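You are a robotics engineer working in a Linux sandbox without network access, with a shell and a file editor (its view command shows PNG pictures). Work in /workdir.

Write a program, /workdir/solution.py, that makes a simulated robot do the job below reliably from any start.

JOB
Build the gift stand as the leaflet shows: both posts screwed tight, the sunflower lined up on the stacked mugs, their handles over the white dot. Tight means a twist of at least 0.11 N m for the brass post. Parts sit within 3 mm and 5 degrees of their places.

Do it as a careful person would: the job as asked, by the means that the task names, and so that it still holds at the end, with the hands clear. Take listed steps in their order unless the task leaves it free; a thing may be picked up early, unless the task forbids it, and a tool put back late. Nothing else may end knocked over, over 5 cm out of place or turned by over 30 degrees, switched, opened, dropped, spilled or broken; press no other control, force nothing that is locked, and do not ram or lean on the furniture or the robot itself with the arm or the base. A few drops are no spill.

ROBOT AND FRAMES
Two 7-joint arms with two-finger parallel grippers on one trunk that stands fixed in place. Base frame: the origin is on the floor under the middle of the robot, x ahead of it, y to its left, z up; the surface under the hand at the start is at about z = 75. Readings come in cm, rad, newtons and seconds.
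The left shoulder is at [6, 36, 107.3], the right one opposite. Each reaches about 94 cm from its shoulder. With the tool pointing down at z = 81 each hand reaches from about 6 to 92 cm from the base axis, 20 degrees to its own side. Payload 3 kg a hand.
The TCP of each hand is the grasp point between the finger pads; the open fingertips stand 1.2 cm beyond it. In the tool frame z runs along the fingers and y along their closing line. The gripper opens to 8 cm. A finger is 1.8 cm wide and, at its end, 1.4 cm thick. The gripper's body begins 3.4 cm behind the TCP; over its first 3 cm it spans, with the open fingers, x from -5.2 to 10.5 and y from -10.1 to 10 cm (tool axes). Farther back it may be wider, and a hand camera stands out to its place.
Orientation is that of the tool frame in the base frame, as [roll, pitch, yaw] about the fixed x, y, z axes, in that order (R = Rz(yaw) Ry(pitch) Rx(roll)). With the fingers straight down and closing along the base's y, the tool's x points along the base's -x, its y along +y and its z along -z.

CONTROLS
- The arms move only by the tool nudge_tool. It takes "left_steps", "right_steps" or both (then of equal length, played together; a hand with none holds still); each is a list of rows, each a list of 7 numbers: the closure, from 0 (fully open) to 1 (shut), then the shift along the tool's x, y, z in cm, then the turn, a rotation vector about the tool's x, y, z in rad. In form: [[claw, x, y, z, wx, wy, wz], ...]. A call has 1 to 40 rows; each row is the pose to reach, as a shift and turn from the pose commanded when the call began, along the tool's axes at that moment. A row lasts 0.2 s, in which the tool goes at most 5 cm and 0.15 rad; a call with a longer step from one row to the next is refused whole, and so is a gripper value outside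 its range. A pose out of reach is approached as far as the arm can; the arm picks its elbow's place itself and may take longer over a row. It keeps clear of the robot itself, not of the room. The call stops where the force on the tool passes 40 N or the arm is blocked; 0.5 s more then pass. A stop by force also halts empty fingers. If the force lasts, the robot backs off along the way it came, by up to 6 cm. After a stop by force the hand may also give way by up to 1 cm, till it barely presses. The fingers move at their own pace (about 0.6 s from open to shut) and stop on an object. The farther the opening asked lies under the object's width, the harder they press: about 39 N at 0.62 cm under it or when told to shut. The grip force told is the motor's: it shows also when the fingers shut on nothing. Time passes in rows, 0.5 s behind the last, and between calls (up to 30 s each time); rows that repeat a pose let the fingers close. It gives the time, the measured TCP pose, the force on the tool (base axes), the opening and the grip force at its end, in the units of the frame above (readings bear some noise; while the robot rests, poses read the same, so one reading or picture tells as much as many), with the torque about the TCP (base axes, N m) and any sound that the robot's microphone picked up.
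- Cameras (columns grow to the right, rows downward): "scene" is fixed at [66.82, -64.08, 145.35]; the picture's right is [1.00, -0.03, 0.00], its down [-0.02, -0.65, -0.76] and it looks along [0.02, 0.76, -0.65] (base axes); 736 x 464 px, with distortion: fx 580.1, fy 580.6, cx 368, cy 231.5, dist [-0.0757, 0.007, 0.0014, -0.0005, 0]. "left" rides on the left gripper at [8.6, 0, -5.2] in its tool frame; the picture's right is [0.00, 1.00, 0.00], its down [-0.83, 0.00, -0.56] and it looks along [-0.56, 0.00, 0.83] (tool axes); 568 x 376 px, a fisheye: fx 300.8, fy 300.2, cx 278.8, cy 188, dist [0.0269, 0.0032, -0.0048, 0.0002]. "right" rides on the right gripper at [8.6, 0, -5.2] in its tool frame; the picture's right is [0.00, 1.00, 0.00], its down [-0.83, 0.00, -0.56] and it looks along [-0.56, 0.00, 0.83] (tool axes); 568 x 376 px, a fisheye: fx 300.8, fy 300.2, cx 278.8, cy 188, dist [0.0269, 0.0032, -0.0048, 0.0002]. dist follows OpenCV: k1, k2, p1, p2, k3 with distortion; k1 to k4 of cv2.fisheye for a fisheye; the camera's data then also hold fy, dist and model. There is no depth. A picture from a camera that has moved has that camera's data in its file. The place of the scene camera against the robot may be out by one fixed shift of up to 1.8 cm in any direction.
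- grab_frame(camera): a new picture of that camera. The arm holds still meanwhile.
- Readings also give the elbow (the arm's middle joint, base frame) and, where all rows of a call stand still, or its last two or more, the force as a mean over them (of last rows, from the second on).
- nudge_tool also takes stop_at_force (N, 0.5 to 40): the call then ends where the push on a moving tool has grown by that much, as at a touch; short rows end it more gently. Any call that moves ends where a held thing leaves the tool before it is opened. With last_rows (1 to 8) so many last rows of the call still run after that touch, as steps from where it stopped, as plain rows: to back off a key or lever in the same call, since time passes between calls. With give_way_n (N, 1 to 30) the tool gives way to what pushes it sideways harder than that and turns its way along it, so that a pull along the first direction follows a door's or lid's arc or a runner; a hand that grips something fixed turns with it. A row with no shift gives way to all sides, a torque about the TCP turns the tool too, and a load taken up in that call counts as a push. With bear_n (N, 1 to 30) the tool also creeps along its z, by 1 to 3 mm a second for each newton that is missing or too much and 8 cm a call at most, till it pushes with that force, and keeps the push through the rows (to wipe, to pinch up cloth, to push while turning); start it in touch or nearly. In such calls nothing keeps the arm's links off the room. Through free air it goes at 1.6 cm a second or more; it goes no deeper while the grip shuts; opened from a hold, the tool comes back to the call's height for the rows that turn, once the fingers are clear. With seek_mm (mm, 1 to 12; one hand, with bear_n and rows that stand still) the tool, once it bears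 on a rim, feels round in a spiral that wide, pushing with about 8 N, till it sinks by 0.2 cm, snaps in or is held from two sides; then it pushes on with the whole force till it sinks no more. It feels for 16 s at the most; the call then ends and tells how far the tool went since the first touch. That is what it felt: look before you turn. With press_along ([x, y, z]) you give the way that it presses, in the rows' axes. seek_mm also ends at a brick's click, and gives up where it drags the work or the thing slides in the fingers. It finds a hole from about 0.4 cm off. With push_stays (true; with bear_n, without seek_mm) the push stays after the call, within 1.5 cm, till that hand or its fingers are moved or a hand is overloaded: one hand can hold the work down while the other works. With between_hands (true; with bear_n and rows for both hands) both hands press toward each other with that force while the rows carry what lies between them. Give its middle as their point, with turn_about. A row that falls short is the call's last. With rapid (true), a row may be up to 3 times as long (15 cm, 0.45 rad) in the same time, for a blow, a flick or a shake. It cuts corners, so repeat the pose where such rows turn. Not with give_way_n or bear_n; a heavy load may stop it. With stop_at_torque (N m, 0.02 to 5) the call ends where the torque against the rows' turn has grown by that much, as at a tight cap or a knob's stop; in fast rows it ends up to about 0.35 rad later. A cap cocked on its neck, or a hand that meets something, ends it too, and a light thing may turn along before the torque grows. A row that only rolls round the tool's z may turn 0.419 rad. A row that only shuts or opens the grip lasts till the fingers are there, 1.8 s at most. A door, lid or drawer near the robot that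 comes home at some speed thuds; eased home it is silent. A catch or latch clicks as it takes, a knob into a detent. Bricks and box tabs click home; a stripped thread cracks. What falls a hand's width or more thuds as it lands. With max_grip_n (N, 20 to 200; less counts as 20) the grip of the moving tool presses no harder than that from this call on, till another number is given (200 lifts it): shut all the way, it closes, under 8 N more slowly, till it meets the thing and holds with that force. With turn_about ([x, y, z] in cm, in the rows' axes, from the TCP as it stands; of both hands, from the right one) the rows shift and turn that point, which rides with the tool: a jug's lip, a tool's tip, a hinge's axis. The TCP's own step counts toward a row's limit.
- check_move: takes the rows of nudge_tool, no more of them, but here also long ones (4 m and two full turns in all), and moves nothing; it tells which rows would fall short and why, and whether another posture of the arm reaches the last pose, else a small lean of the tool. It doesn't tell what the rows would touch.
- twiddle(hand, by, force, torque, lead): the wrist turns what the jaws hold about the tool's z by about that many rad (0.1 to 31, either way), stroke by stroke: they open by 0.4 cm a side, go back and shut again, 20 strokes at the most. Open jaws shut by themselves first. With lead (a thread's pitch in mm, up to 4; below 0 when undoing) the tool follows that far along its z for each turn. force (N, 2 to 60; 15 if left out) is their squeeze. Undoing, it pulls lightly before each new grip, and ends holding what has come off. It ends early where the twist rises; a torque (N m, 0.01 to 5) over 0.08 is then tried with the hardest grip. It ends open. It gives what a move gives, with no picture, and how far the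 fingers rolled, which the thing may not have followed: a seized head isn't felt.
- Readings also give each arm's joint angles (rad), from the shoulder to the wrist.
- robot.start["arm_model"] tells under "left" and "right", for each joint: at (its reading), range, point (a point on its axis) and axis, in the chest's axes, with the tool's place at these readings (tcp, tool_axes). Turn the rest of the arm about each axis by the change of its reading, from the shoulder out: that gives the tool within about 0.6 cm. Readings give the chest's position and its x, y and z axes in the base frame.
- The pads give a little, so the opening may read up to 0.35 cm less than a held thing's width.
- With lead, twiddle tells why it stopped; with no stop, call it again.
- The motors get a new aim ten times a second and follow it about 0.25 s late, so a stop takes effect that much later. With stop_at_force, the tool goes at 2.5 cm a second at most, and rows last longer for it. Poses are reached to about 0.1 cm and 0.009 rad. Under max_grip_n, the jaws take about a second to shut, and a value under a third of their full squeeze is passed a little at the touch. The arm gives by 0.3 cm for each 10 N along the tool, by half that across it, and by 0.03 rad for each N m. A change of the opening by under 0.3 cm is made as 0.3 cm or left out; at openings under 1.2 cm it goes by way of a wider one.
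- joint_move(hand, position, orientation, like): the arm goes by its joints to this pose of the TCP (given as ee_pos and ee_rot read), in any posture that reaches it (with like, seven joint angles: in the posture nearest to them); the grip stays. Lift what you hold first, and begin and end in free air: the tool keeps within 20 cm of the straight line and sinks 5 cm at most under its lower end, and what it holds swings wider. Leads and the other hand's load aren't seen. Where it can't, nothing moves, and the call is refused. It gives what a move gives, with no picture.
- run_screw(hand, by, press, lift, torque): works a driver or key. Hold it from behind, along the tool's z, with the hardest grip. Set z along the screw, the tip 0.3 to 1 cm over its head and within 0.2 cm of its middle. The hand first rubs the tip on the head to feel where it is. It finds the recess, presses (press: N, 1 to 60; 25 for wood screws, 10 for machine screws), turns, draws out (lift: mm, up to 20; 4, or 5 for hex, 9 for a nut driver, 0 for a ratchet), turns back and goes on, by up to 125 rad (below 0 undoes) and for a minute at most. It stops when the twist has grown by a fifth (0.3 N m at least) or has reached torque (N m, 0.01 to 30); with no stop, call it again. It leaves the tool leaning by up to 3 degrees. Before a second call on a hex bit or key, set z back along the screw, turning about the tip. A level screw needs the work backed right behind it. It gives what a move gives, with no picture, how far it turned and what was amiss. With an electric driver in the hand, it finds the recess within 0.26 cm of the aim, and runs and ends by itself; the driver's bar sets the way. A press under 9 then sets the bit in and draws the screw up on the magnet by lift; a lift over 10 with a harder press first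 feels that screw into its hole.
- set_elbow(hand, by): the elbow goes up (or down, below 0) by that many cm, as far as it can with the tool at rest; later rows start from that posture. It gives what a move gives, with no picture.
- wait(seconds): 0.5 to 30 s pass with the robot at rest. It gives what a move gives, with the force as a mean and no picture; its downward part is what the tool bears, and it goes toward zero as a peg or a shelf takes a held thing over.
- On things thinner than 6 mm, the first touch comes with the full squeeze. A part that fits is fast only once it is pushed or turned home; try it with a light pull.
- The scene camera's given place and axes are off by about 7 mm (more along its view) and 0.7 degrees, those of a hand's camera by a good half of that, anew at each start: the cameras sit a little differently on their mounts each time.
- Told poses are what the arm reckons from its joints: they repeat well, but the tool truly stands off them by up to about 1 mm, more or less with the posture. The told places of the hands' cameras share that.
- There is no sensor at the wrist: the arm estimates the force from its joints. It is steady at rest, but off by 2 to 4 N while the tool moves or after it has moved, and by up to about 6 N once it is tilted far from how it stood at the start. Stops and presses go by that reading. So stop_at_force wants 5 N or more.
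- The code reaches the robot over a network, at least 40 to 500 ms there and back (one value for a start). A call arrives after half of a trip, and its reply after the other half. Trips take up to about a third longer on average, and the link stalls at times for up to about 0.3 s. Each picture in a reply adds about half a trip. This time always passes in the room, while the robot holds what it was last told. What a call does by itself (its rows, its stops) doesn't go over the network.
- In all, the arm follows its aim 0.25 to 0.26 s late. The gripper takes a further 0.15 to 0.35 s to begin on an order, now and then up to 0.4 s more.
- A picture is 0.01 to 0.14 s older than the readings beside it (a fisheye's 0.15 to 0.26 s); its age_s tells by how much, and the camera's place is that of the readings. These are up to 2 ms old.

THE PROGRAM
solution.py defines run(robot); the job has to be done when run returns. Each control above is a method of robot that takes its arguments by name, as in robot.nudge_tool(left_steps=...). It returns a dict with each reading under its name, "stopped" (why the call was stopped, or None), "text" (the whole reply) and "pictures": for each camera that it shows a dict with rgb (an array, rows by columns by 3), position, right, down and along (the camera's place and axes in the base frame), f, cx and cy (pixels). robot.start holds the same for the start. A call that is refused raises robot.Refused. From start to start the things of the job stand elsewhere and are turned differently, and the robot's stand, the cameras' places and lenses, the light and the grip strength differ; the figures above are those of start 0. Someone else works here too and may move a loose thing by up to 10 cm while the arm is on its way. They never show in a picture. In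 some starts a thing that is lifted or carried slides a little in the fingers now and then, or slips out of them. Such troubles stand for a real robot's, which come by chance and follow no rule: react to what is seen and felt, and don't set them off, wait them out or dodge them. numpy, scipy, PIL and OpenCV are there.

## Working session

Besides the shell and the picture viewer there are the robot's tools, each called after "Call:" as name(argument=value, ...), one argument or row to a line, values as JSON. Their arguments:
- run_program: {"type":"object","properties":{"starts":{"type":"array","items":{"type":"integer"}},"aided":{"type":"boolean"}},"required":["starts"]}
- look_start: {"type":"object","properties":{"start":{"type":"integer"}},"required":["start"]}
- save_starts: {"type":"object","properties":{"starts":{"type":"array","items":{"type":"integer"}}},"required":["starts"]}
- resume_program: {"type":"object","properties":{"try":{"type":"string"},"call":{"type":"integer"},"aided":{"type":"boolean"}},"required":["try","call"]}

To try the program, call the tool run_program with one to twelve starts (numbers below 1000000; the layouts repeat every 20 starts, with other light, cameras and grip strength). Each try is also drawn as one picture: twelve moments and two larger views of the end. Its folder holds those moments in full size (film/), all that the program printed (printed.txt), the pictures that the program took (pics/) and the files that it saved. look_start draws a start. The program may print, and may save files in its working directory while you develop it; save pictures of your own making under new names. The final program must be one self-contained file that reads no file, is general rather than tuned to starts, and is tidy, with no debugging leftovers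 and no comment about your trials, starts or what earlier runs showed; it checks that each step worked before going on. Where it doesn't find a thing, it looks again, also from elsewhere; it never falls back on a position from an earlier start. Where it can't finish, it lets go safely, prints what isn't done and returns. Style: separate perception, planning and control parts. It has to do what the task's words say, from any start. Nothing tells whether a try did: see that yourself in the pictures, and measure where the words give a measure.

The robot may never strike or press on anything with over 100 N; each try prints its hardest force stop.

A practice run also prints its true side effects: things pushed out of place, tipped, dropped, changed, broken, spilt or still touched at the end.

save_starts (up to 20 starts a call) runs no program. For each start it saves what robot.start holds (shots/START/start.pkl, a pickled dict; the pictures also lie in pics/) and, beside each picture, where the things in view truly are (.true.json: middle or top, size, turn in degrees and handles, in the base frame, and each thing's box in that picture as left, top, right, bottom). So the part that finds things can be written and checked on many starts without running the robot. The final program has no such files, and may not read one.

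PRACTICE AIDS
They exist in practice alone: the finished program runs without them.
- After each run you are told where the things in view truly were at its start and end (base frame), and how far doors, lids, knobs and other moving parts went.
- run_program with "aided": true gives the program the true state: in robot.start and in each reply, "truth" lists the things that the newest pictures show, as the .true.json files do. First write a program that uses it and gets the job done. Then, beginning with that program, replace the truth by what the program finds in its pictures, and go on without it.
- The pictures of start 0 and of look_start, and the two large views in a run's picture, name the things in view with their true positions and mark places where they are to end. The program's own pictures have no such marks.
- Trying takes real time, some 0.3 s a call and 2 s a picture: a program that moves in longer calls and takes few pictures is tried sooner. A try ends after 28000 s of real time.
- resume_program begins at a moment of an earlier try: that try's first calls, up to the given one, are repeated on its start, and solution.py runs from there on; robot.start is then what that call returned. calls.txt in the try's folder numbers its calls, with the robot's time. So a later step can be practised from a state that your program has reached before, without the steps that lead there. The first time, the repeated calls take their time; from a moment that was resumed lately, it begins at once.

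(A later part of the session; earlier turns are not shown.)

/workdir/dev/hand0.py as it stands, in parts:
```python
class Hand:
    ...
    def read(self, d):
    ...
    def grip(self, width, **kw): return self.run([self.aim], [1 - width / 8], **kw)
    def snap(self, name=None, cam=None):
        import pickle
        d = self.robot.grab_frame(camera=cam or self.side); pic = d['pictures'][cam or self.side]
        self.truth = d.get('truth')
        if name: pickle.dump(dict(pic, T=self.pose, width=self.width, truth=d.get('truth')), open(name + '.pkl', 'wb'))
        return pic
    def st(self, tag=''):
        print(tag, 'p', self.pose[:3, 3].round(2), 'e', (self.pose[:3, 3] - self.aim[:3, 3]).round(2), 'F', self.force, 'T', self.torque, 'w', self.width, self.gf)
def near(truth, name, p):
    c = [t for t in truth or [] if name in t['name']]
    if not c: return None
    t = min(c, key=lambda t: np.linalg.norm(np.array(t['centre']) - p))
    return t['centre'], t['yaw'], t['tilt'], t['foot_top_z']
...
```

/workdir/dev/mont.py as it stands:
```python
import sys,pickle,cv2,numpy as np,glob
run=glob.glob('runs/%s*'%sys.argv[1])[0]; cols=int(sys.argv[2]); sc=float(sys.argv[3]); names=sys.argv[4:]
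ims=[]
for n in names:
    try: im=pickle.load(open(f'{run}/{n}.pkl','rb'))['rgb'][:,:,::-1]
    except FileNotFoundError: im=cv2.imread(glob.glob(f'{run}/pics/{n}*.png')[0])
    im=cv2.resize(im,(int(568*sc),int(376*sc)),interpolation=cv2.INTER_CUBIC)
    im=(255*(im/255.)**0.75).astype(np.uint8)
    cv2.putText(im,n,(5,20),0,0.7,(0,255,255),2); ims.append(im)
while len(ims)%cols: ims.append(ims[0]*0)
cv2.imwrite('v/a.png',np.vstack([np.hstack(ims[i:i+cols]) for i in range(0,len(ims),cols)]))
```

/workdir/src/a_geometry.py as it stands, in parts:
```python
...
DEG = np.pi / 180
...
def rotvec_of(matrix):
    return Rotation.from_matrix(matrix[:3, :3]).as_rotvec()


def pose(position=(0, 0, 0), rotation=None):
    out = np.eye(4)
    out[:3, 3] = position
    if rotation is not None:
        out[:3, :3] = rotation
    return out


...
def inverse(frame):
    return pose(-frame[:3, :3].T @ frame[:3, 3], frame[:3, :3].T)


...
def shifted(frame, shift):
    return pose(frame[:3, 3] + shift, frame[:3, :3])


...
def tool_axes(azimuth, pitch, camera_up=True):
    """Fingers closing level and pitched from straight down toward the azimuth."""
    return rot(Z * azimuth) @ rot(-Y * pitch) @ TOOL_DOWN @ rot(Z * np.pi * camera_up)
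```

```bash
cd /workdir; ./py dev/mont.py 008 3 1 pre at up h0 w0 w1; tail -3 runs/008*/calls.txt
```

```text
24 46.6 s nudge_tool
25 47.9 s nudge_tool
26 48.0 s grab_frame
```

View /workdir/v/a.png

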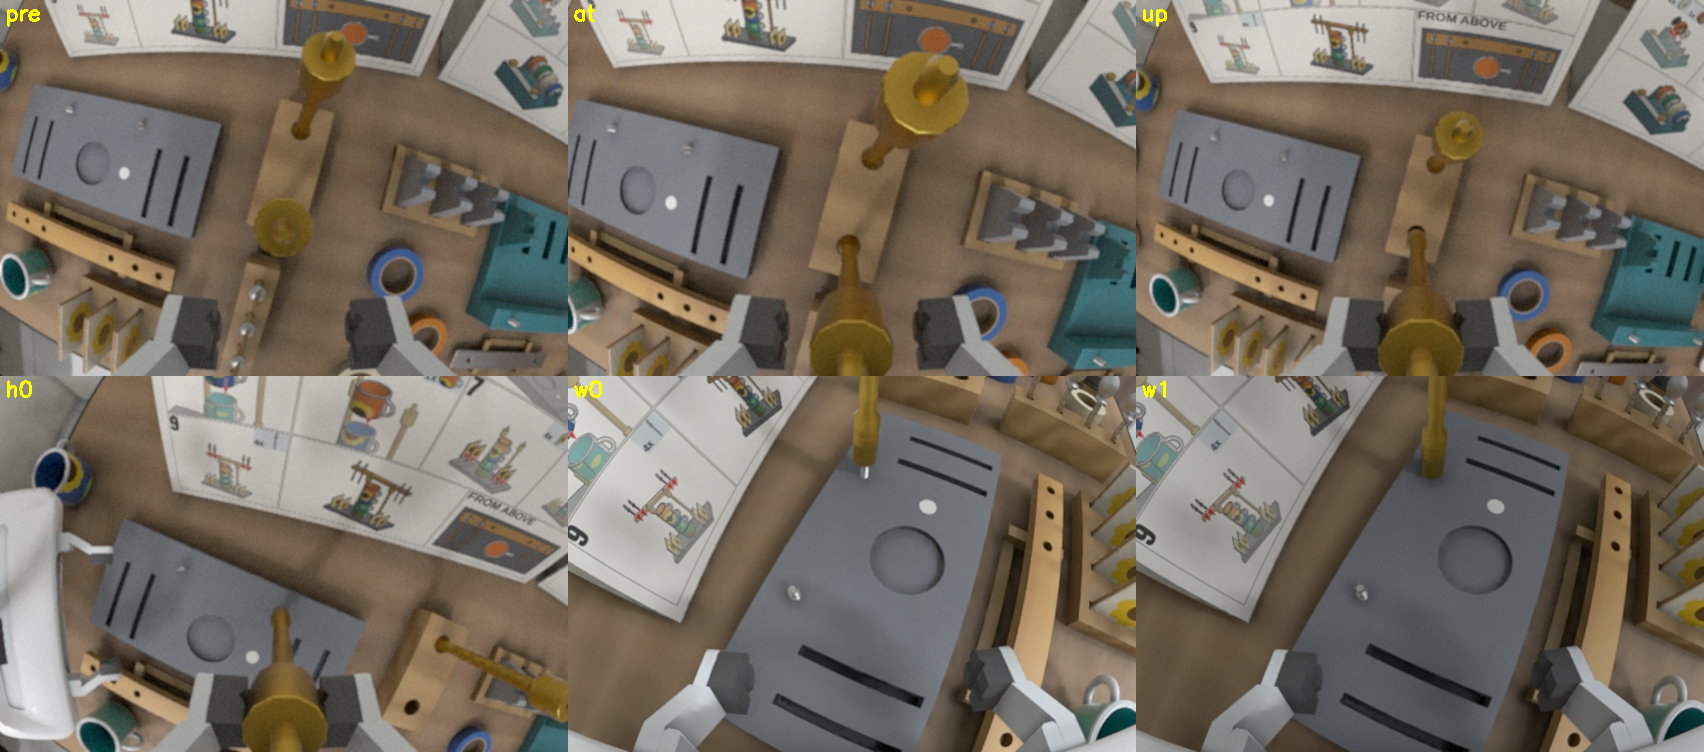

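```bash
cd /workdir; cat > dev/e1.py <<'E'
def run(robot):
    L, R = Hand(robot, 'left'), Hand(robot, 'right')
    A = lambda p, az, pi, up=True: pose(p, tool_axes(az * DEG, pi * DEG, up))
    def grasp(p, az, pi=35):
        T = A(p, az, pi); return shifted(T, -0.3 * T[:3, 2])
    R.closure = 1.0
    top = np.array([85.5, -1.5, 95.2])
    R.aim = grasp(top - Z * .4, 23)
    def arc(a, b, z0, z1, n=10): return [grasp(top + Z * (z0 + (z1 - z0) * i / n), a + (b - a) * i / n) for i in range(1, n + 1)]
    def tell(k):
        R.st(k); L.snap(); print('    ', near(L.truth, 'post', [85, -1, 90]), near(L.truth, 'base', [85, -1, 90]), R.q)
    R.run(arc(23, -7, -.3, -.3, 5)); tell('a')
    z = -.3
    for k in range(16):
        R.grip(3.4); R.run(arc(-7, 53, z, z, 8)); R.grip(0); R.st('   re')
        R.run(arc(53, -7, z, z - .03), stop_at_torque=0.5); z -= .03; tell(k)
        if R.d['stopped']: break
E
cat src/a_geometry.py dev/hand0.py dev/e1.py > solution.py
```

```text
(no output)
```

Call:
resume_program(
  try="008_start0",
  call=26,
  aided=true,
)

```text
start 0: the program ran to its end; ended at 174 s after 82 calls; force stops 0; side effects: stand post0 is still touched; picture: runs/009_start0/film.png
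truly, at the start (base frame, cm): green stacking mug middle [78.1, 27.3, 77.5], turned 169.0 degrees; teal stacking mug middle [65.2, 9.7, 77.5], turned -80.0 degrees; blue stacking mug middle [89.7, 26.5, 77.5], turned 25.0 degrees; orange stacking mug middle [67.3, 23.1, 77.5], turned -113.0 degrees; bamboo bar middle [71.5, 3.5, 76.8], turned -90.0 degrees; sunflower coaster middle [63.2, 0.9, 78.9], turned 90.0 degrees; mocha spoon middle [64.9, -17.0, 80.6], turned -90.0 degrees; sunflower coaster middle [63.2, -2.4, 78.9], turned 90.0 degrees; mocha spoon middle [68.2, -17.0, 80.6], turned -90.0 degrees; sunflower coaster middle [63.2, -5.7, 78.9], turned 90.0 degrees; mocha spoon middle [71.5, -17.0, 80.6], turned -90.0 degrees; sunflower coaster middle [63.2, -8.9, 78.9], turned -90.0 degrees; mocha spoon middle [74.8, -17.0, 80.6], turned -90.0 degrees; brass post middle [81.8, -17.0, 85.7], turned -90.0 degrees; brass post middle [88.6, -17.0, 85.7], turned -90.0 degrees; cream tape roll middle [64.2, -30.7, 75.9], turned -90.0 degrees
truly, at the end (base frame, cm): green stacking mug middle [78.1, 27.3, 77.5], turned 169.0 degrees; teal stacking mug middle [65.2, 9.7, 77.5], turned -80.0 degrees; blue stacking mug middle [89.7, 26.5, 77.5], turned 25.0 degrees; orange stacking mug middle [67.3, 23.1, 77.5], turned -113.0 degrees; bamboo bar middle [71.5, 3.5, 76.8], turned -90.0 degrees; sunflower coaster middle [63.2, 0.9, 78.9], turned 90.0 degrees; mocha spoon middle [64.9, -17.0, 80.6], turned -90.0 degrees; sunflower coaster middle [63.2, -2.4, 78.9], turned 90.0 degrees; mocha spoon middle [68.2, -17.0, 80.6], turned -90.0 degrees; sunflower coaster middle [63.2, -5.7, 78.9], turned 90.0 degrees; mocha spoon middle [71.5, -17.0, 80.6], turned -90.0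 degrees; sunflower coaster middle [63.2, -8.9, 78.9], turned -90.0 degrees; mocha spoon middle [74.8, -17.0, 80.6], turned -90.0 degrees; brass post middle [85.5, -1.5, 87.4], turned 7.0 degrees; brass post middle [88.6, -17.0, 85.7], turned -90.0 degrees; slate stand base middle [81.9, 3.5, 76.6], turned -90.0 degrees
1.5, 87.6], 68.0, 0, [77.3, 97.9]) ([81.9, 3.5, 76.6], -90.0, 0, [75.0, 78.2]) [ 0.46  0.98 -0.02  1.05 -0.5   0.64 -2.24]
   re p [85.38 -1.69 94.9 ] e [-0.02 -0.05  0.02] F [-0.9 -0.4  0.2] T [-0.02 -0.14  0.13] w 2.14 38.8
9 p [85.29 -1.46 94.89] e [-0.04  0.02  0.04] F [-1.8 -0.5  1.6] T [ 0.07 -0.06  0.1 ] w 2.14 39.2
     ([85.5, -1.5, 87.5], 8.0, 0, [77.2, 97.8]) ([81.9, 3.5, 76.6], -90.0, 0, [75.0, 78.2]) [ 0.45  0.98 -0.01  1.04 -0.53  0.65 -2.22]
   re p [85.4  -1.68 94.86] e [ 0.   -0.04  0.01] F [-1.6  0.2  0.6] T [-0.04 -0.12  0.13] w 2.14 39.1
10 p [85.31 -1.47 94.84] e [-0.02  0.01  0.02] F [-1.   2.5  2.6] T [-0.07 -0.08  0.08] w 2.14 39.5
     ([85.5, -1.5, 87.5], -52.0, 0, [77.2, 97.8]) ([81.9, 3.5, 76.6], -90.0, 0, [75.0, 78.2]) [ 0.46  0.98 -0.03  1.05 -0.5   0.64 -2.23]
   re p [85.34 -1.7  94.88] e [-0.06 -0.06  0.06] F [-0.6  2.3 -1.1] T [-0.28 -0.04 -0.1 ] w 2.14 38.9
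11 p [85.25 -1.49 94.91] e [-0.08 -0.01  0.12] F [-1.5  1.8  1.1] T [-0.16 -0.16  0.01] w 2.14 38.9
     ([85.5, -1.5, 87.5], -112.0, 0, [77.2, 97.8]) ([81.9, 3.5, 76.6], -90.0, 0, [75.0, 78.2]) [ 0.45  0.97 -0.    1.05 -0.53  0.65 -2.23]
   re p [85.39 -1.7  94.82] e [-0.01 -0.06  0.03] F [-0.9  0.4 -0.9] T [ 0.03 -0.02  0.17] w 2.14 38.8
12 p [85.29 -1.49 94.79] e [-0.04 -0.01  0.03] F [-1.5  2.9  1.7] T [-0.17  0.    0.  ] w 2.14 39.4
     ([85.5, -1.5, 87.5], -172.0, 0, [77.2, 97.8]) ([81.9, 3.5, 76.6], -90.0, 0, [75.0, 78.2]) [ 0.43  0.98  0.01  1.04 -0.55  0.65 -2.22]
   re p [85.42 -1.64 94.79] e [ 0.02 -0.    0.03] F [-0.8  1.2 -0.5] T [ 0.02 -0.06 -0.04] w 2.14 39.2
13 p [85.33 -1.47 94.78] e [0.   0.01 0.05] F [3.  3.4 0.1] T [-0.22 -0.11  0.03] w 2.14 39.0
     ([85.5, -1.5, 87.5], 127.0, 0, [77.2, 97.8]) ([81.9, 3.5, 76.6], -90.0, 0, [75.0, 78.2]) [ 0.44  0.98 -0.    1.05 -0.53  0.64 -2.22]
   re p [85.37 -1.7  94.8 ] e [-0.03 -0.06  0.07] F [-0.2  1.8  1.8] T [-0.32  0.08  0.03] w 2.14 38.9
14 p [85.27 -1.47 94.78] e [-0.06  0.01  0.08] F [-1.5  2.   0.9] T [ 0.09 -0.06  0.08] w 2.14 39.1
     ([85.5, -1.5, 87.5], 67.0, 0, [77.2, 97.8]) ([81.9, 3.5, 76.6], -90.0, 0, [75.0, 78.2]) [ 0.44  0.98  0.01  1.05 -0.55  0.65 -2.21]
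   re p [85.38 -1.66 94.77] e [-0.02 -0.02  0.07] F [-0.7 -0.7 -0.1] T [ 0.05 -0.12  0.08] w 2.14 39.6
15 p [85.33 -1.48 94.75] e [ 0.   -0.    0.08] F [-1.8  0.5  1.3] T [ 0.09 -0.36  0.12] w 2.14 38.4
     ([85.5, -1.5, 87.4], 7.0, 0, [77.1, 97.7]) ([81.9, 3.5, 76.6], -90.0, 0, [75.0, 78.2]) [ 0.42  0.98  0.03  1.04 -0.57  0.66 -2.21]
```

```bash
cd /workdir; python3 - <<'E'
s=open('dev/e1.py').read()
i=s.index("    R.aim = grasp(top")
s=s[:i]+'''    z = -.78
    R.aim = grasp(top + Z * z, -7)
    def arc(a, b, z0, z1, n=10): return [grasp(top + Z * (z0 + (z1 - z0) * i / n), a + (b - a) * i / n) for i in range(1, n + 1)]
    def tell(k):
        L.snap(); a, b = near(L.truth, 'post', [85, -1, 90]), near(L.truth, 'base', [85, -1, 90])
        print(k, 'Tz', R.torque[2], 'yawerr %.3f' % rotvec_of(R.pose @ inverse(R.aim))[2], a[1], a[3][0], b[0][:2], b[1], R.width)
    for k in range(10):
        R.grip(3.4); R.run(arc(-7, 53, z, z, 8)); R.grip(0)
        if k < 6: R.run(arc(53, -7, z, z)); tell(k)
        else:
            print('t0', R.torque[2])
            for j in range(6): R.run(arc(53 - 10 * j, 43 - 10 * j, z, z, 3)); tell((k, j))
'''
open('dev/e1.py','w').write(s)
E
cat src/a_geometry.py dev/hand0.py dev/e1.py > solution.py
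```

```text
(no output)
```

Call:
resume_program(
  try="009_start0",
  call=82,
  aided=true,
)

```text
start 0: the program ran to its end; ended at 235 s after 90 calls; force stops 0; side effects: stand post0 is still touched; picture: runs/010_start0/film.png
truly, at the start (base frame, cm): green stacking mug middle [78.1, 27.3, 77.5], turned 169.0 degrees; teal stacking mug middle [65.2, 9.7, 77.5], turned -80.0 degrees; blue stacking mug middle [89.7, 26.5, 77.5], turned 25.0 degrees; orange stacking mug middle [67.3, 23.1, 77.5], turned -113.0 degrees; bamboo bar middle [71.5, 3.5, 76.8], turned -90.0 degrees; sunflower coaster middle [63.2, 0.9, 78.9], turned 90.0 degrees; mocha spoon middle [64.9, -17.0, 80.6], turned -90.0 degrees; sunflower coaster middle [63.2, -2.4, 78.9], turned 90.0 degrees; mocha spoon middle [68.2, -17.0, 80.6], turned -90.0 degrees; sunflower coaster middle [63.2, -5.7, 78.9], turned 90.0 degrees; mocha spoon middle [71.5, -17.0, 80.6], turned -90.0 degrees; sunflower coaster middle [63.2, -8.9, 78.9], turned -90.0 degrees; mocha spoon middle [74.8, -17.0, 80.6], turned -90.0 degrees; brass post middle [81.8, -17.0, 85.7], turned -90.0 degrees; brass post middle [88.6, -17.0, 85.7], turned -90.0 degrees; cream tape roll middle [64.2, -30.7, 75.9], turned -90.0 degrees
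truly, at the end (base frame, cm): green stacking mug middle [78.1, 27.3, 77.5], turned 169.0 degrees; teal stacking mug middle [65.2, 9.7, 77.5], turned -80.0 degrees; blue stacking mug middle [89.7, 26.5, 77.5], turned 25.0 degrees; orange stacking mug middle [67.3, 23.1, 77.5], turned -113.0 degrees; bamboo bar middle [71.5, 3.5, 76.8], turned -90.0 degrees; sunflower coaster middle [63.2, 0.9, 78.9], turned 90.0 degrees; mocha spoon middle [64.9, -17.0, 80.6], turned -90.0 degrees; sunflower coaster middle [63.2, -2.4, 78.9], turned 90.0 degrees; mocha spoon middle [68.2, -17.0, 80.6], turned -90.0 degrees; sunflower coaster middle [63.2, -5.7, 78.9], turned 90.0 degrees; mocha spoon middle [71.5, -17.0, 80.6], turned -90.0 degrees; sunflower coaster middle [63.2, -8.9, 78.9], turned -90.0 degrees; mocha spoon middle [74.8, -17.0, 80.6], turned -90.0 degrees; brass post middle [85.5, -1.6, 87.4], turned 68.0 degrees; brass post middle [88.6, -17.0, 85.7], turned -90.0 degrees; slate stand base middle [81.9, 3.5, 76.6], turned -90.0 degrees
0 Tz 0.1 yawerr 0.002 -112.0 77.2 [81.9, 3.5] -90.0 2.14
1 Tz -0.01 yawerr 0.000 -172.0 77.2 [81.9, 3.5] -90.0 2.14
2 Tz 0.1 yawerr -0.006 128.0 77.2 [81.9, 3.5] -90.0 2.14
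3 Tz 0.09 yawerr -0.002 68.0 77.2 [81.9, 3.5] -90.0 2.14
4 Tz -0.03 yawerr 0.000 8.0 77.1 [81.9, 3.5] -90.0 2.14
5 Tz 0.03 yawerr -0.003 -52.0 77.1 [81.9, 3.5] -90.0 2.14
t0 0.05
(6, 0) Tz 0.06 yawerr -0.002 -62.0 77.1 [81.9, 3.5] -90.0 2.14
(6, 1) Tz -0.03 yawerr 0.001 -72.0 77.1 [81.9, 3.5] -90.0 2.14
(6, 2) Tz -0.08 yawerr 0.004 -82.0 77.1 [81.9, 3.5] -90.0 2.14
(6, 3) Tz -0.12 yawerr -0.005 -93.0 77.1 [81.9, 3.5] -90.0 2.14
(6, 4) Tz 0.08 yawerr -0.000 -102.0 77.1 [81.9, 3.5] -90.0 2.14
(6, 5) Tz -0.02 yawerr 0.001 -112.0 77.1 [81.9, 3.5] -90.0 2.14
t0 0.02
(7, 0) Tz -0.13 yawerr -0.003 -123.0 77.1 [81.9, 3.5] -90.0 2.14
(7, 1) Tz 0.05 yawerr -0.000 -132.0 77.1 [81.9, 3.5] -90.0 2.14
(7, 2) Tz 0.02 yawerr -0.001 -143.0 77.1 [81.9, 3.5] -90.0 2.14
(7, 3) Tz -0.06 yawerr 0.001 -152.0 77.1 [81.9, 3.5] -90.0 2.14
(7, 4) Tz 0.02 yawerr -0.002 -163.0 77.1 [81.9, 3.5] -90.0 2.14
(7, 5) Tz 0.09 yawerr 0.000 -172.0 77.1 [81.9, 3.5] -90.0 2.14
t0 0.14
(8, 0) Tz 0.03 yawerr -0.003 178.0 77.1 [81.9, 3.5] -90.0 2.14
(8, 1) Tz 0.08 yawerr -0.001 168.0 77.1 [81.9, 3.5] -90.0 2.14
(8, 2) Tz 0.01 yawerr 0.000 158.0 77.1 [81.9, 3.5] -90.0 2.14
(8, 3) Tz -0.03 yawerr 0.001 148.0 77.1 [81.9, 3.5] -90.0 2.14
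(8, 4) Tz 0.14 yawerr 0.002 138.0 77.1 [81.9, 3.5] -90.0 2.14
(8, 5) Tz 0.12 yawerr -0.003 128.0 77.1 [81.9, 3.5] -90.0 2.14
t0 -0.02
(9, 0) Tz 0.1 yawerr -0.000 118.0 77.1 [81.9, 3.5] -90.0 2.14
(9, 1) Tz 0.04 yawerr -0.001 108.0 77.1 [81.9, 3.5] -90.0 2.14
(9, 2) Tz 0.09 yawerr 0.001 98.0 77.1 [81.9, 3.5] -90.0 2.14
(9, 3) Tz -0.02 yawerr 0.003 88.0 77.1 [81.9, 3.5] -90.0 2.14
(9, 4) Tz 0.0 yawerr -0.004 78.0 77.1 [81.9, 3.5] -90.0 2.14
(9, 5) Tz 0.09 yawerr -0.001 68.0 77.1 [81.9, 3.5] -90.0 2.14
```

```bash
cd /workdir && ls -la . src dev runs && cat src/a_geometry.py && cat dev/hand0.py && cat dev/e1.py
```

```text
.:
total 52
drwxr-xr-x  9 agent agent 4096 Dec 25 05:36 .
drwxr-xr-x 22 root  root  4096 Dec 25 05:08 ..
drwxr-xr-x  2 agent agent 4096 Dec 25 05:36 dev
drwxr-xr-x  2 agent agent 4096 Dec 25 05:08 pics
-rwxr-xr-x  1 agent agent  129 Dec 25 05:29 py
drwxr-xr-x 14 agent agent 4096 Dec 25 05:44 runs
drwxr-xr-x 22 agent agent 4096 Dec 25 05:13 shots
-rw-r--r--  1 agent agent 7097 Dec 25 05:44 solution.py
drwxr-xr-x  2 agent agent 4096 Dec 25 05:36 src
drwxr-xr-x  3 agent agent 4096 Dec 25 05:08 start0
drwxr-xr-x  2 agent agent 4096 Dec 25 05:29 v

dev:
total 36
drwxr-xr-x 2 agent agent 4096 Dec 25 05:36 .
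drwxr-xr-x 9 agent agent 4096 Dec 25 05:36 ..
-rw-r--r-- 1 agent agent 2550 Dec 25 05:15 base.py
-rw-r--r-- 1 agent agent 1901 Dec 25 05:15 cam.py
-rw-r--r-- 1 agent agent  998 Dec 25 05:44 e1.py
-rw-r--r-- 1 agent agent 3631 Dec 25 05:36 hand0.py
-rw-r--r-- 1 agent agent 1437 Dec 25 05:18 kin.py
-rw-r--r-- 1 agent agent  645 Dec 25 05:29 mont.py
-rw-r--r-- 1 agent agent 1179 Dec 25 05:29 vw.py

runs:
total 56
drwxr-xr-x 14 agent agent 4096 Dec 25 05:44 .
drwxr-xr-x  9 agent agent 4096 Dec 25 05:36 ..
drwxr-xr-x  3 agent agent 4096 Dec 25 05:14 002_start1
drwxr-xr-x  4 agent agent 4096 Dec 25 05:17 003_start0
drwxr-xr-x  4 agent agent 4096 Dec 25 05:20 004_start0
drwxr-xr-x  4 agent agent 4096 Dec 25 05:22 005_start7
drwxr-xr-x  4 agent agent 4096 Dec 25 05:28 006_start0
drwxr-xr-x  4 agent agent 4096 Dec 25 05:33 007_start0
drwxr-xr-x  4 agent agent 4096 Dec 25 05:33 007_start1
drwxr-xr-x  4 agent agent 4096 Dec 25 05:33 007_start2
drwxr-xr-x  4 agent agent 4096 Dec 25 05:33 007_start3
drwxr-xr-x  4 agent agent 4096 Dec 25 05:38 008_start0
drwxr-xr-x  4 agent agent 4096 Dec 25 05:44 009_start0
drwxr-xr-x  4 agent agent 4096 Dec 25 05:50 010_start0

src:
total 12
drwxr-xr-x 2 agent agent 4096 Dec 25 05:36 .
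drwxr-xr-x 9 agent agent 4096 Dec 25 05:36 ..
-rw-r--r-- 1 agent agent 2468 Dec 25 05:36 a_geometry.py
"""Builds the gift stand: posts, stacked mugs, coasters, bar and spoons, in the leaflet's order.

Lengths are in cm and angles in rad. A pose is a 4 x 4 matrix in the robot's base frame.
"""
import itertools
from dataclasses import dataclass, field

import cv2
import numpy as np
from scipy.spatial.transform import Rotation

# ======================================================================================
# Geometry
# ======================================================================================

X, Y, Z = np.eye(3)
DEG = np.pi / 180
TOOL_DOWN = np.diag([-1.0, 1.0, -1.0])


def unit(v):
    v = np.asarray(v, float)
    return v / np.maximum(np.linalg.norm(v, axis=-1, keepdims=True), 1e-12)


def wrap(angle, period=2 * np.pi):
    return (angle + period / 2) % period - period / 2


def rot(rotvec):
    return cv2.Rodrigues(np.asarray(rotvec, float))[0]


def rotvec_of(matrix):
    return Rotation.from_matrix(matrix[:3, :3]).as_rotvec()


def pose(position=(0, 0, 0), rotation=None):
    out = np.eye(4)
    out[:3, 3] = position
    if rotation is not None:
        out[:3, :3] = rotation
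    return out


def upright(position, yaw=0.0):
    return pose(position, rot(Z * yaw))


def inverse(frame):
    return pose(-frame[:3, :3].T @ frame[:3, 3], frame[:3, :3].T)


def apply(frame, points):
    return np.asarray(points, float) @ frame[:3, :3].T + frame[:3, 3]


def shifted(frame, shift):
    return pose(frame[:3, 3] + shift, frame[:3, :3])


def turned(frame, rotvec, centre):
    turn = rot(rotvec)
    return pose(centre + turn @ (frame[:3, 3] - centre), turn @ frame[:3, :3])


def yaw_of(frame):
    return np.arctan2(frame[1, 0] - frame[0, 1], frame[0, 0] + frame[1, 1])


def tilt_of(frame):
    return np.arccos(np.clip(frame[2, 2], -1, 1))


def gap(a, b):
    """Distance and angle between two poses."""
    return np.linalg.norm(a[:3, 3] - b[:3, 3]), np.linalg.norm(rotvec_of(inverse(a) @ b))


def swing(start, end):
    """The shortest rotation, as a rotation vector, that takes one direction to another."""
    axis = np.cross(start, end)
    return unit(axis) * np.arctan2(np.linalg.norm(axis), np.dot(start, end))


def heading(azimuth):
    return np.array([np.cos(azimuth), np.sin(azimuth), 0.0])


def tool_axes(azimuth, pitch, camera_up=True):
    """Fingers closing level and pitched from straight down toward the azimuth."""
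    return rot(Z * azimuth) @ rot(-Y * pitch) @ TOOL_DOWN @ rot(Z * np.pi * camera_up)


class Hand:
    def __init__(self, robot, side):
        self.robot, self.side = robot, side
        self.sign = 1 if side == 'left' else -1
        self.shoulder = np.array([6, 36 * self.sign, 107.3])
        self.closure = 0.0
        self.read(robot.start); self.aim = self.pose.copy(); self.n = 1
    def read(self, d):
        s = self.side
        self.d = d
        self.pose = pose(d[s + '_ee_pos'], Rotation.from_euler('xyz', d[s + '_ee_rot']).as_matrix())
        self.q = np.array(d[s + '_joint angles']); self.width = d[s + '_grip_width']
        self.force = np.array(d[s + '_force']); self.torque = np.array(d[s + '_wrist_torque']); self.gf = d[s + '_grasp_force']
        for line in d['text'].split('\n'):
            if any(w in line for w in ('sound', 'heard', 'microphone', 'short', 'slid')): print('   >>', line[:200])
        return d
    def coords(self, T):
        v = T[:3, 3] - self.shoulder; az = np.arctan2(v[1], v[0])
        sw = swing(-Z, T[:3, 2]); F = rot(sw) @ rot(Z * az) @ TOOL_DOWN
        r = yaw_of(F.T @ T[:3, :3]) * self.sign
        return np.r_[T[:3, 3], sw[:2], wrap(r - 45 * DEG) + 45 * DEG]
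    def uncoords(self, c):
        v = c[:3] - self.shoulder; az = np.arctan2(v[1], v[0])
        return pose(c[:3], rot([c[3], c[4], 0]) @ rot(Z * az) @ TOOL_DOWN @ rot(Z * c[5] * self.sign))
    def path(self, ways, step=3.0, turn=0.12):
        out = []; a = self.aim
        for b in ways:
            ca, cb = self.coords(a), self.coords(b)
            n = int(max(1, np.ceil(np.linalg.norm(cb[:3] - ca[:3]) / step)))
            while True:
                ps = [self.uncoords(ca + (cb - ca) * i / n) for i in range(n + 1)]
                if max(gap(p, q)[1] for p, q in zip(ps, ps[1:])) <= turn: break
                n += 1
            out += ps[1:]; a = b
        return out
    def run(self, poses, closures=None, **kw):
        closures = [self.closure] * len(poses) if closures is None else closures
        for i in range(0, len(poses), 40):
            rel = [inverse(self.aim) @ p for p in poses[i:i + 40]]
            rows = [[float(c), *map(float, r[:3, 3]), *map(float, rotvec_of(r))] for r, c in zip(rel, closures[i:i + 40])]
            d = self.read(self.robot.nudge_tool(**{self.side + '_steps': rows}, **kw))
            self.closure = rows[-1][0]; self.aim = poses[i:i + 40][-1].copy()
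            if d['stopped'] or gap(self.aim, self.pose)[0] > 0.5 or 'bear_n' in kw or 'give_way_n' in kw:
                self.aim = self.pose.copy()
                if d['stopped']: print('   stopped:', str(d['stopped'])[:150])
                break
        return d
    def go(self, *ways, step=3.0, turn=0.12, **kw): return self.run(self.path(ways, step, turn), **kw)
    def grip(self, width, **kw): return self.run([self.aim], [1 - width / 8], **kw)
    def snap(self, name=None, cam=None):
        import pickle
        d = self.robot.grab_frame(camera=cam or self.side); pic = d['pictures'][cam or self.side]
        self.truth = d.get('truth')
        if name: pickle.dump(dict(pic, T=self.pose, width=self.width, truth=d.get('truth')), open(name + '.pkl', 'wb'))
        return pic
    def st(self, tag=''):
        print(tag, 'p', self.pose[:3, 3].round(2), 'e', (self.pose[:3, 3] - self.aim[:3, 3]).round(2), 'F', self.force, 'T', self.torque, 'w', self.width, self.gf)
def near(truth, name, p):
    c = [t for t in truth or [] if name in t['name']]
    if not c: return None
    t = min(c, key=lambda t: np.linalg.norm(np.array(t['centre']) - p))
    return t['centre'], t['yaw'], t['tilt'], t['foot_top_z']
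np.set_printoptions(precision=2, suppress=True, linewidth=200)
def run(robot):
    L, R = Hand(robot, 'left'), Hand(robot, 'right')
    A = lambda p, az, pi, up=True: pose(p, tool_axes(az * DEG, pi * DEG, up))
    def grasp(p, az, pi=35):
        T = A(p, az, pi); return shifted(T, -0.3 * T[:3, 2])
    R.closure = 1.0
    top = np.array([85.5, -1.5, 95.2])
    z = -.78
    R.aim = grasp(top + Z * z, -7)
    def arc(a, b, z0, z1, n=10): return [grasp(top + Z * (z0 + (z1 - z0) * i / n), a + (b - a) * i / n) for i in range(1, n + 1)]
    def tell(k):
        L.snap(); a, b = near(L.truth, 'post', [85, -1, 90]), near(L.truth, 'base', [85, -1, 90])
        print(k, 'Tz', R.torque[2], 'yawerr %.3f' % rotvec_of(R.pose @ inverse(R.aim))[2], a[1], a[3][0], b[0][:2], b[1], R.width)
    for k in range(10):
        R.grip(3.4); R.run(arc(-7, 53, z, z, 8)); R.grip(0)
        if k < 6: R.run(arc(53, -7, z, z)); tell(k)
        else:
            print('t0', R.torque[2])
            for j in range(6): R.run(arc(53 - 10 * j, 43 - 10 * j, z, z, 3)); tell((k, j))
```

```bash
cd /workdir && cat dev/cam.py dev/kin.py dev/vw.py dev/mont.py py; tail -5 runs/010_start0/calls.txt; ls runs/010_start0
```

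```text
import numpy as np, cv2
class Cam:
    def __init__(s, pic):
        s.pic = pic; s.p = np.array(pic['position'], float)
        s.R = np.array([pic['right'], pic['down'], pic['along']], float)
        s.K = np.array([[pic['f'], 0, pic['cx']], [0, pic['fy'], pic['cy']], [0, 0, 1.]]); s.d = np.array(pic['dist'], float)
        s.fish = pic['model'] == 'fisheye'; s.rgb = pic.get('rgb')
    def proj(s, P):
        P = np.asarray(P, float); q = (P - s.p) @ s.R.T
        x, y, z = q[..., 0], q[..., 1], q[..., 2]
        if s.fish:
            r = np.hypot(x, y) + 1e-12; t = np.arctan2(r, z); t2 = t * t
            k = t * (1 + t2 * (s.d[0] + t2 * (s.d[1] + t2 * (s.d[2] + t2 * s.d[3])))) / r
            u, v = x * k, y * k
        else:
            x, y = x / z, y / z; r2 = x * x + y * y; k1, k2, p1, p2, k3 = s.d
            k = 1 + r2 * (k1 + r2 * (k2 + r2 * k3))
            u = x * k + 2 * p1 * x * y + p2 * (r2 + 2 * x * x); v = y * k + p1 * (r2 + 2 * y * y) + 2 * p2 * x * y
        return np.stack([u * s.K[0, 0] + s.K[0, 2], v * s.K[1, 1] + s.K[1, 2]], -1)
    def ray(s, uv):
        uv = np.asarray(uv, float).reshape(-1, 1, 2)
        n = (cv2.fisheye.undistortPoints(uv, s.K, s.d) if s.fish else cv2.undistortPoints(uv, s.K, s.d)).reshape(-1, 2)
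        v = np.c_[n, np.ones(len(n))] @ s.R
        return v / np.linalg.norm(v, axis=1, keepdims=True)
    def onz(s, uv, z):
        v = s.ray(uv); return s.p + v * ((z - s.p[2]) / v[:, 2])[:, None]
    def plane(s, o, a, b, w, h):
        g = np.asarray(o) + np.arange(w)[None, :, None] * np.asarray(a) + np.arange(h)[:, None, None] * np.asarray(b)
        uv = s.proj(g).astype(np.float32)
        return cv2.remap(s.rgb, uv[..., 0], uv[..., 1], cv2.INTER_CUBIC)
def tri(rays):
    A = np.zeros((3, 3)); b = np.zeros(3)
    for p, v in rays:
        M = np.eye(3) - np.outer(v, v); A += M; b += M @ p
    return np.linalg.solve(A, b)
import numpy as np
from scipy.spatial.transform import Rotation as Rot
def rodr(a, t):
    K = np.array([[0, -a[2], a[1]], [a[2], 0, -a[0]], [-a[1], a[0], 0]])
    return np.eye(3) + np.sin(t) * K + (1 - np.cos(t)) * K @ K
class Kin:
    def __init__(s, m, chest=(0, 0, 107.3)):
        s.at = np.array(m['at']); s.rng = np.array(m['range']); s.pt = np.array(m['point']) + chest
        s.ax = np.array(m['axis']); s.ax /= np.linalg.norm(s.ax, axis=1, keepdims=True)
        s.tcp = np.array(m['tcp']) + chest; s.Rt = np.array(m['tool_axes']).T
    def fk(s, q):
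        R = np.eye(3); t = np.zeros(3); pts = []; axs = []
        for i in range(7):
            pts.append(R @ s.pt[i] + t); axs.append(R @ s.ax[i])
            Ri = rodr(s.ax[i], q[i] - s.at[i]); t = t + R @ (s.pt[i] - Ri @ s.pt[i]); R = R @ Ri
        return R @ s.tcp + t, R @ s.Rt, np.array(pts), np.array(axs)
    def ik(s, p, R, q=None, it=100):
        q = s.at.copy() if q is None else np.array(q, float)
        for _ in range(it):
            pp, RR, pts, axs = s.fk(q)
            e = np.r_[p - pp, 30 * Rot.from_matrix(R @ RR.T).as_rotvec()]
            if np.linalg.norm(e) < 0.01: break
            J = np.r_[np.cross(axs, pp - pts).T, 30 * axs.T]
            dq = J.T @ np.linalg.solve(J @ J.T + 4 * np.eye(6), e)
            dq *= min(1, 0.3 / np.abs(dq).max())
            q = np.clip(q + dq, s.rng[:, 0], s.rng[:, 1])
        return q, np.linalg.norm(e)
import sys; sys.path.insert(0,'dev')
from cam import *; import pickle,glob
np.set_printoptions(precision=2,suppress=True,linewidth=160)
def load(run,n): return pickle.load(open(glob.glob('runs/%s*'%run)[0]+f'/{n}.pkl','rb'))
def grid(c,o,a,b,ar,br,s=50,g=0.75):
    """o + u*a + v*b ; u in ar left->right, v in br bottom->top"""
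    o,a,b=map(lambda x:np.array(x,float),(o,a,b))
    im=c.plane(o+ar[0]*a+br[1]*b,a/s,-b/s,int((ar[1]-ar[0])*s),int((br[1]-br[0])*s))[:,:,::-1]
    im=(255*(im/255.)**g).astype(np.uint8).copy()
    for u in range(int(np.ceil(ar[0])),int(ar[1])+1):
        x=int((u-ar[0])*s); cv2.putText(im,str(u),(x+2,12),0,0.4,(0,255,255),1)
        for v in range(int(np.ceil(br[0])),int(br[1])+1):
            y=int((br[1]-v)*s); cv2.drawMarker(im,(x,y),(0,0,255),0,5,1)
    for v in range(int(np.ceil(br[0])),int(br[1])+1):
        cv2.putText(im,str(v),(2,int((br[1]-v)*s)-2),0,0.4,(0,255,255),1)
    return im
def hst(ims):
    h=max(i.shape[0] for i in ims); return np.hstack([np.pad(i,((0,h-i.shape[0]),(0,4),(0,0))) for i in ims])
def vst(ims):
    w=max(i.shape[1] for i in ims); return np.vstack([np.pad(i,((0,4),(0,w-i.shape[1]),(0,0))) for i in ims])
import sys,pickle,cv2,numpy as np,glob
run=glob.glob('runs/%s*'%sys.argv[1])[0]; cols=int(sys.argv[2]); sc=float(sys.argv[3]); names=sys.argv[4:]
ims=[]
for n in names:
    try: im=pickle.load(open(f'{run}/{n}.pkl','rb'))['rgb'][:,:,::-1]
    except FileNotFoundError: im=cv2.imread(glob.glob(f'{run}/pics/{n}*.png')[0])
    im=cv2.resize(im,(int(568*sc),int(376*sc)),interpolation=cv2.INTER_CUBIC)
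    im=(255*(im/255.)**0.75).astype(np.uint8)
    cv2.putText(im,n,(5,20),0,0.7,(0,255,255),2); ims.append(im)
while len(ims)%cols: ims.append(ims[0]*0)
cv2.imwrite('v/a.png',np.vstack([np.hstack(ims[i:i+cols]) for i in range(0,len(ims),cols)]))
#!/bin/bash
cd /workdir; PYTHONPATH=$PYTHONPATH:/workdir/dev:/workdir OMP_NUM_THREADS=1 OPENBLAS_NUM_THREADS=1 exec python3 "$@"
168 231.7 s grab_frame
169 233.1 s nudge_tool
170 233.2 s grab_frame
171 234.5 s nudge_tool
172 234.7 s grab_frame
calls.txt
film
film.png
pics
printed.txt
solution.py
```

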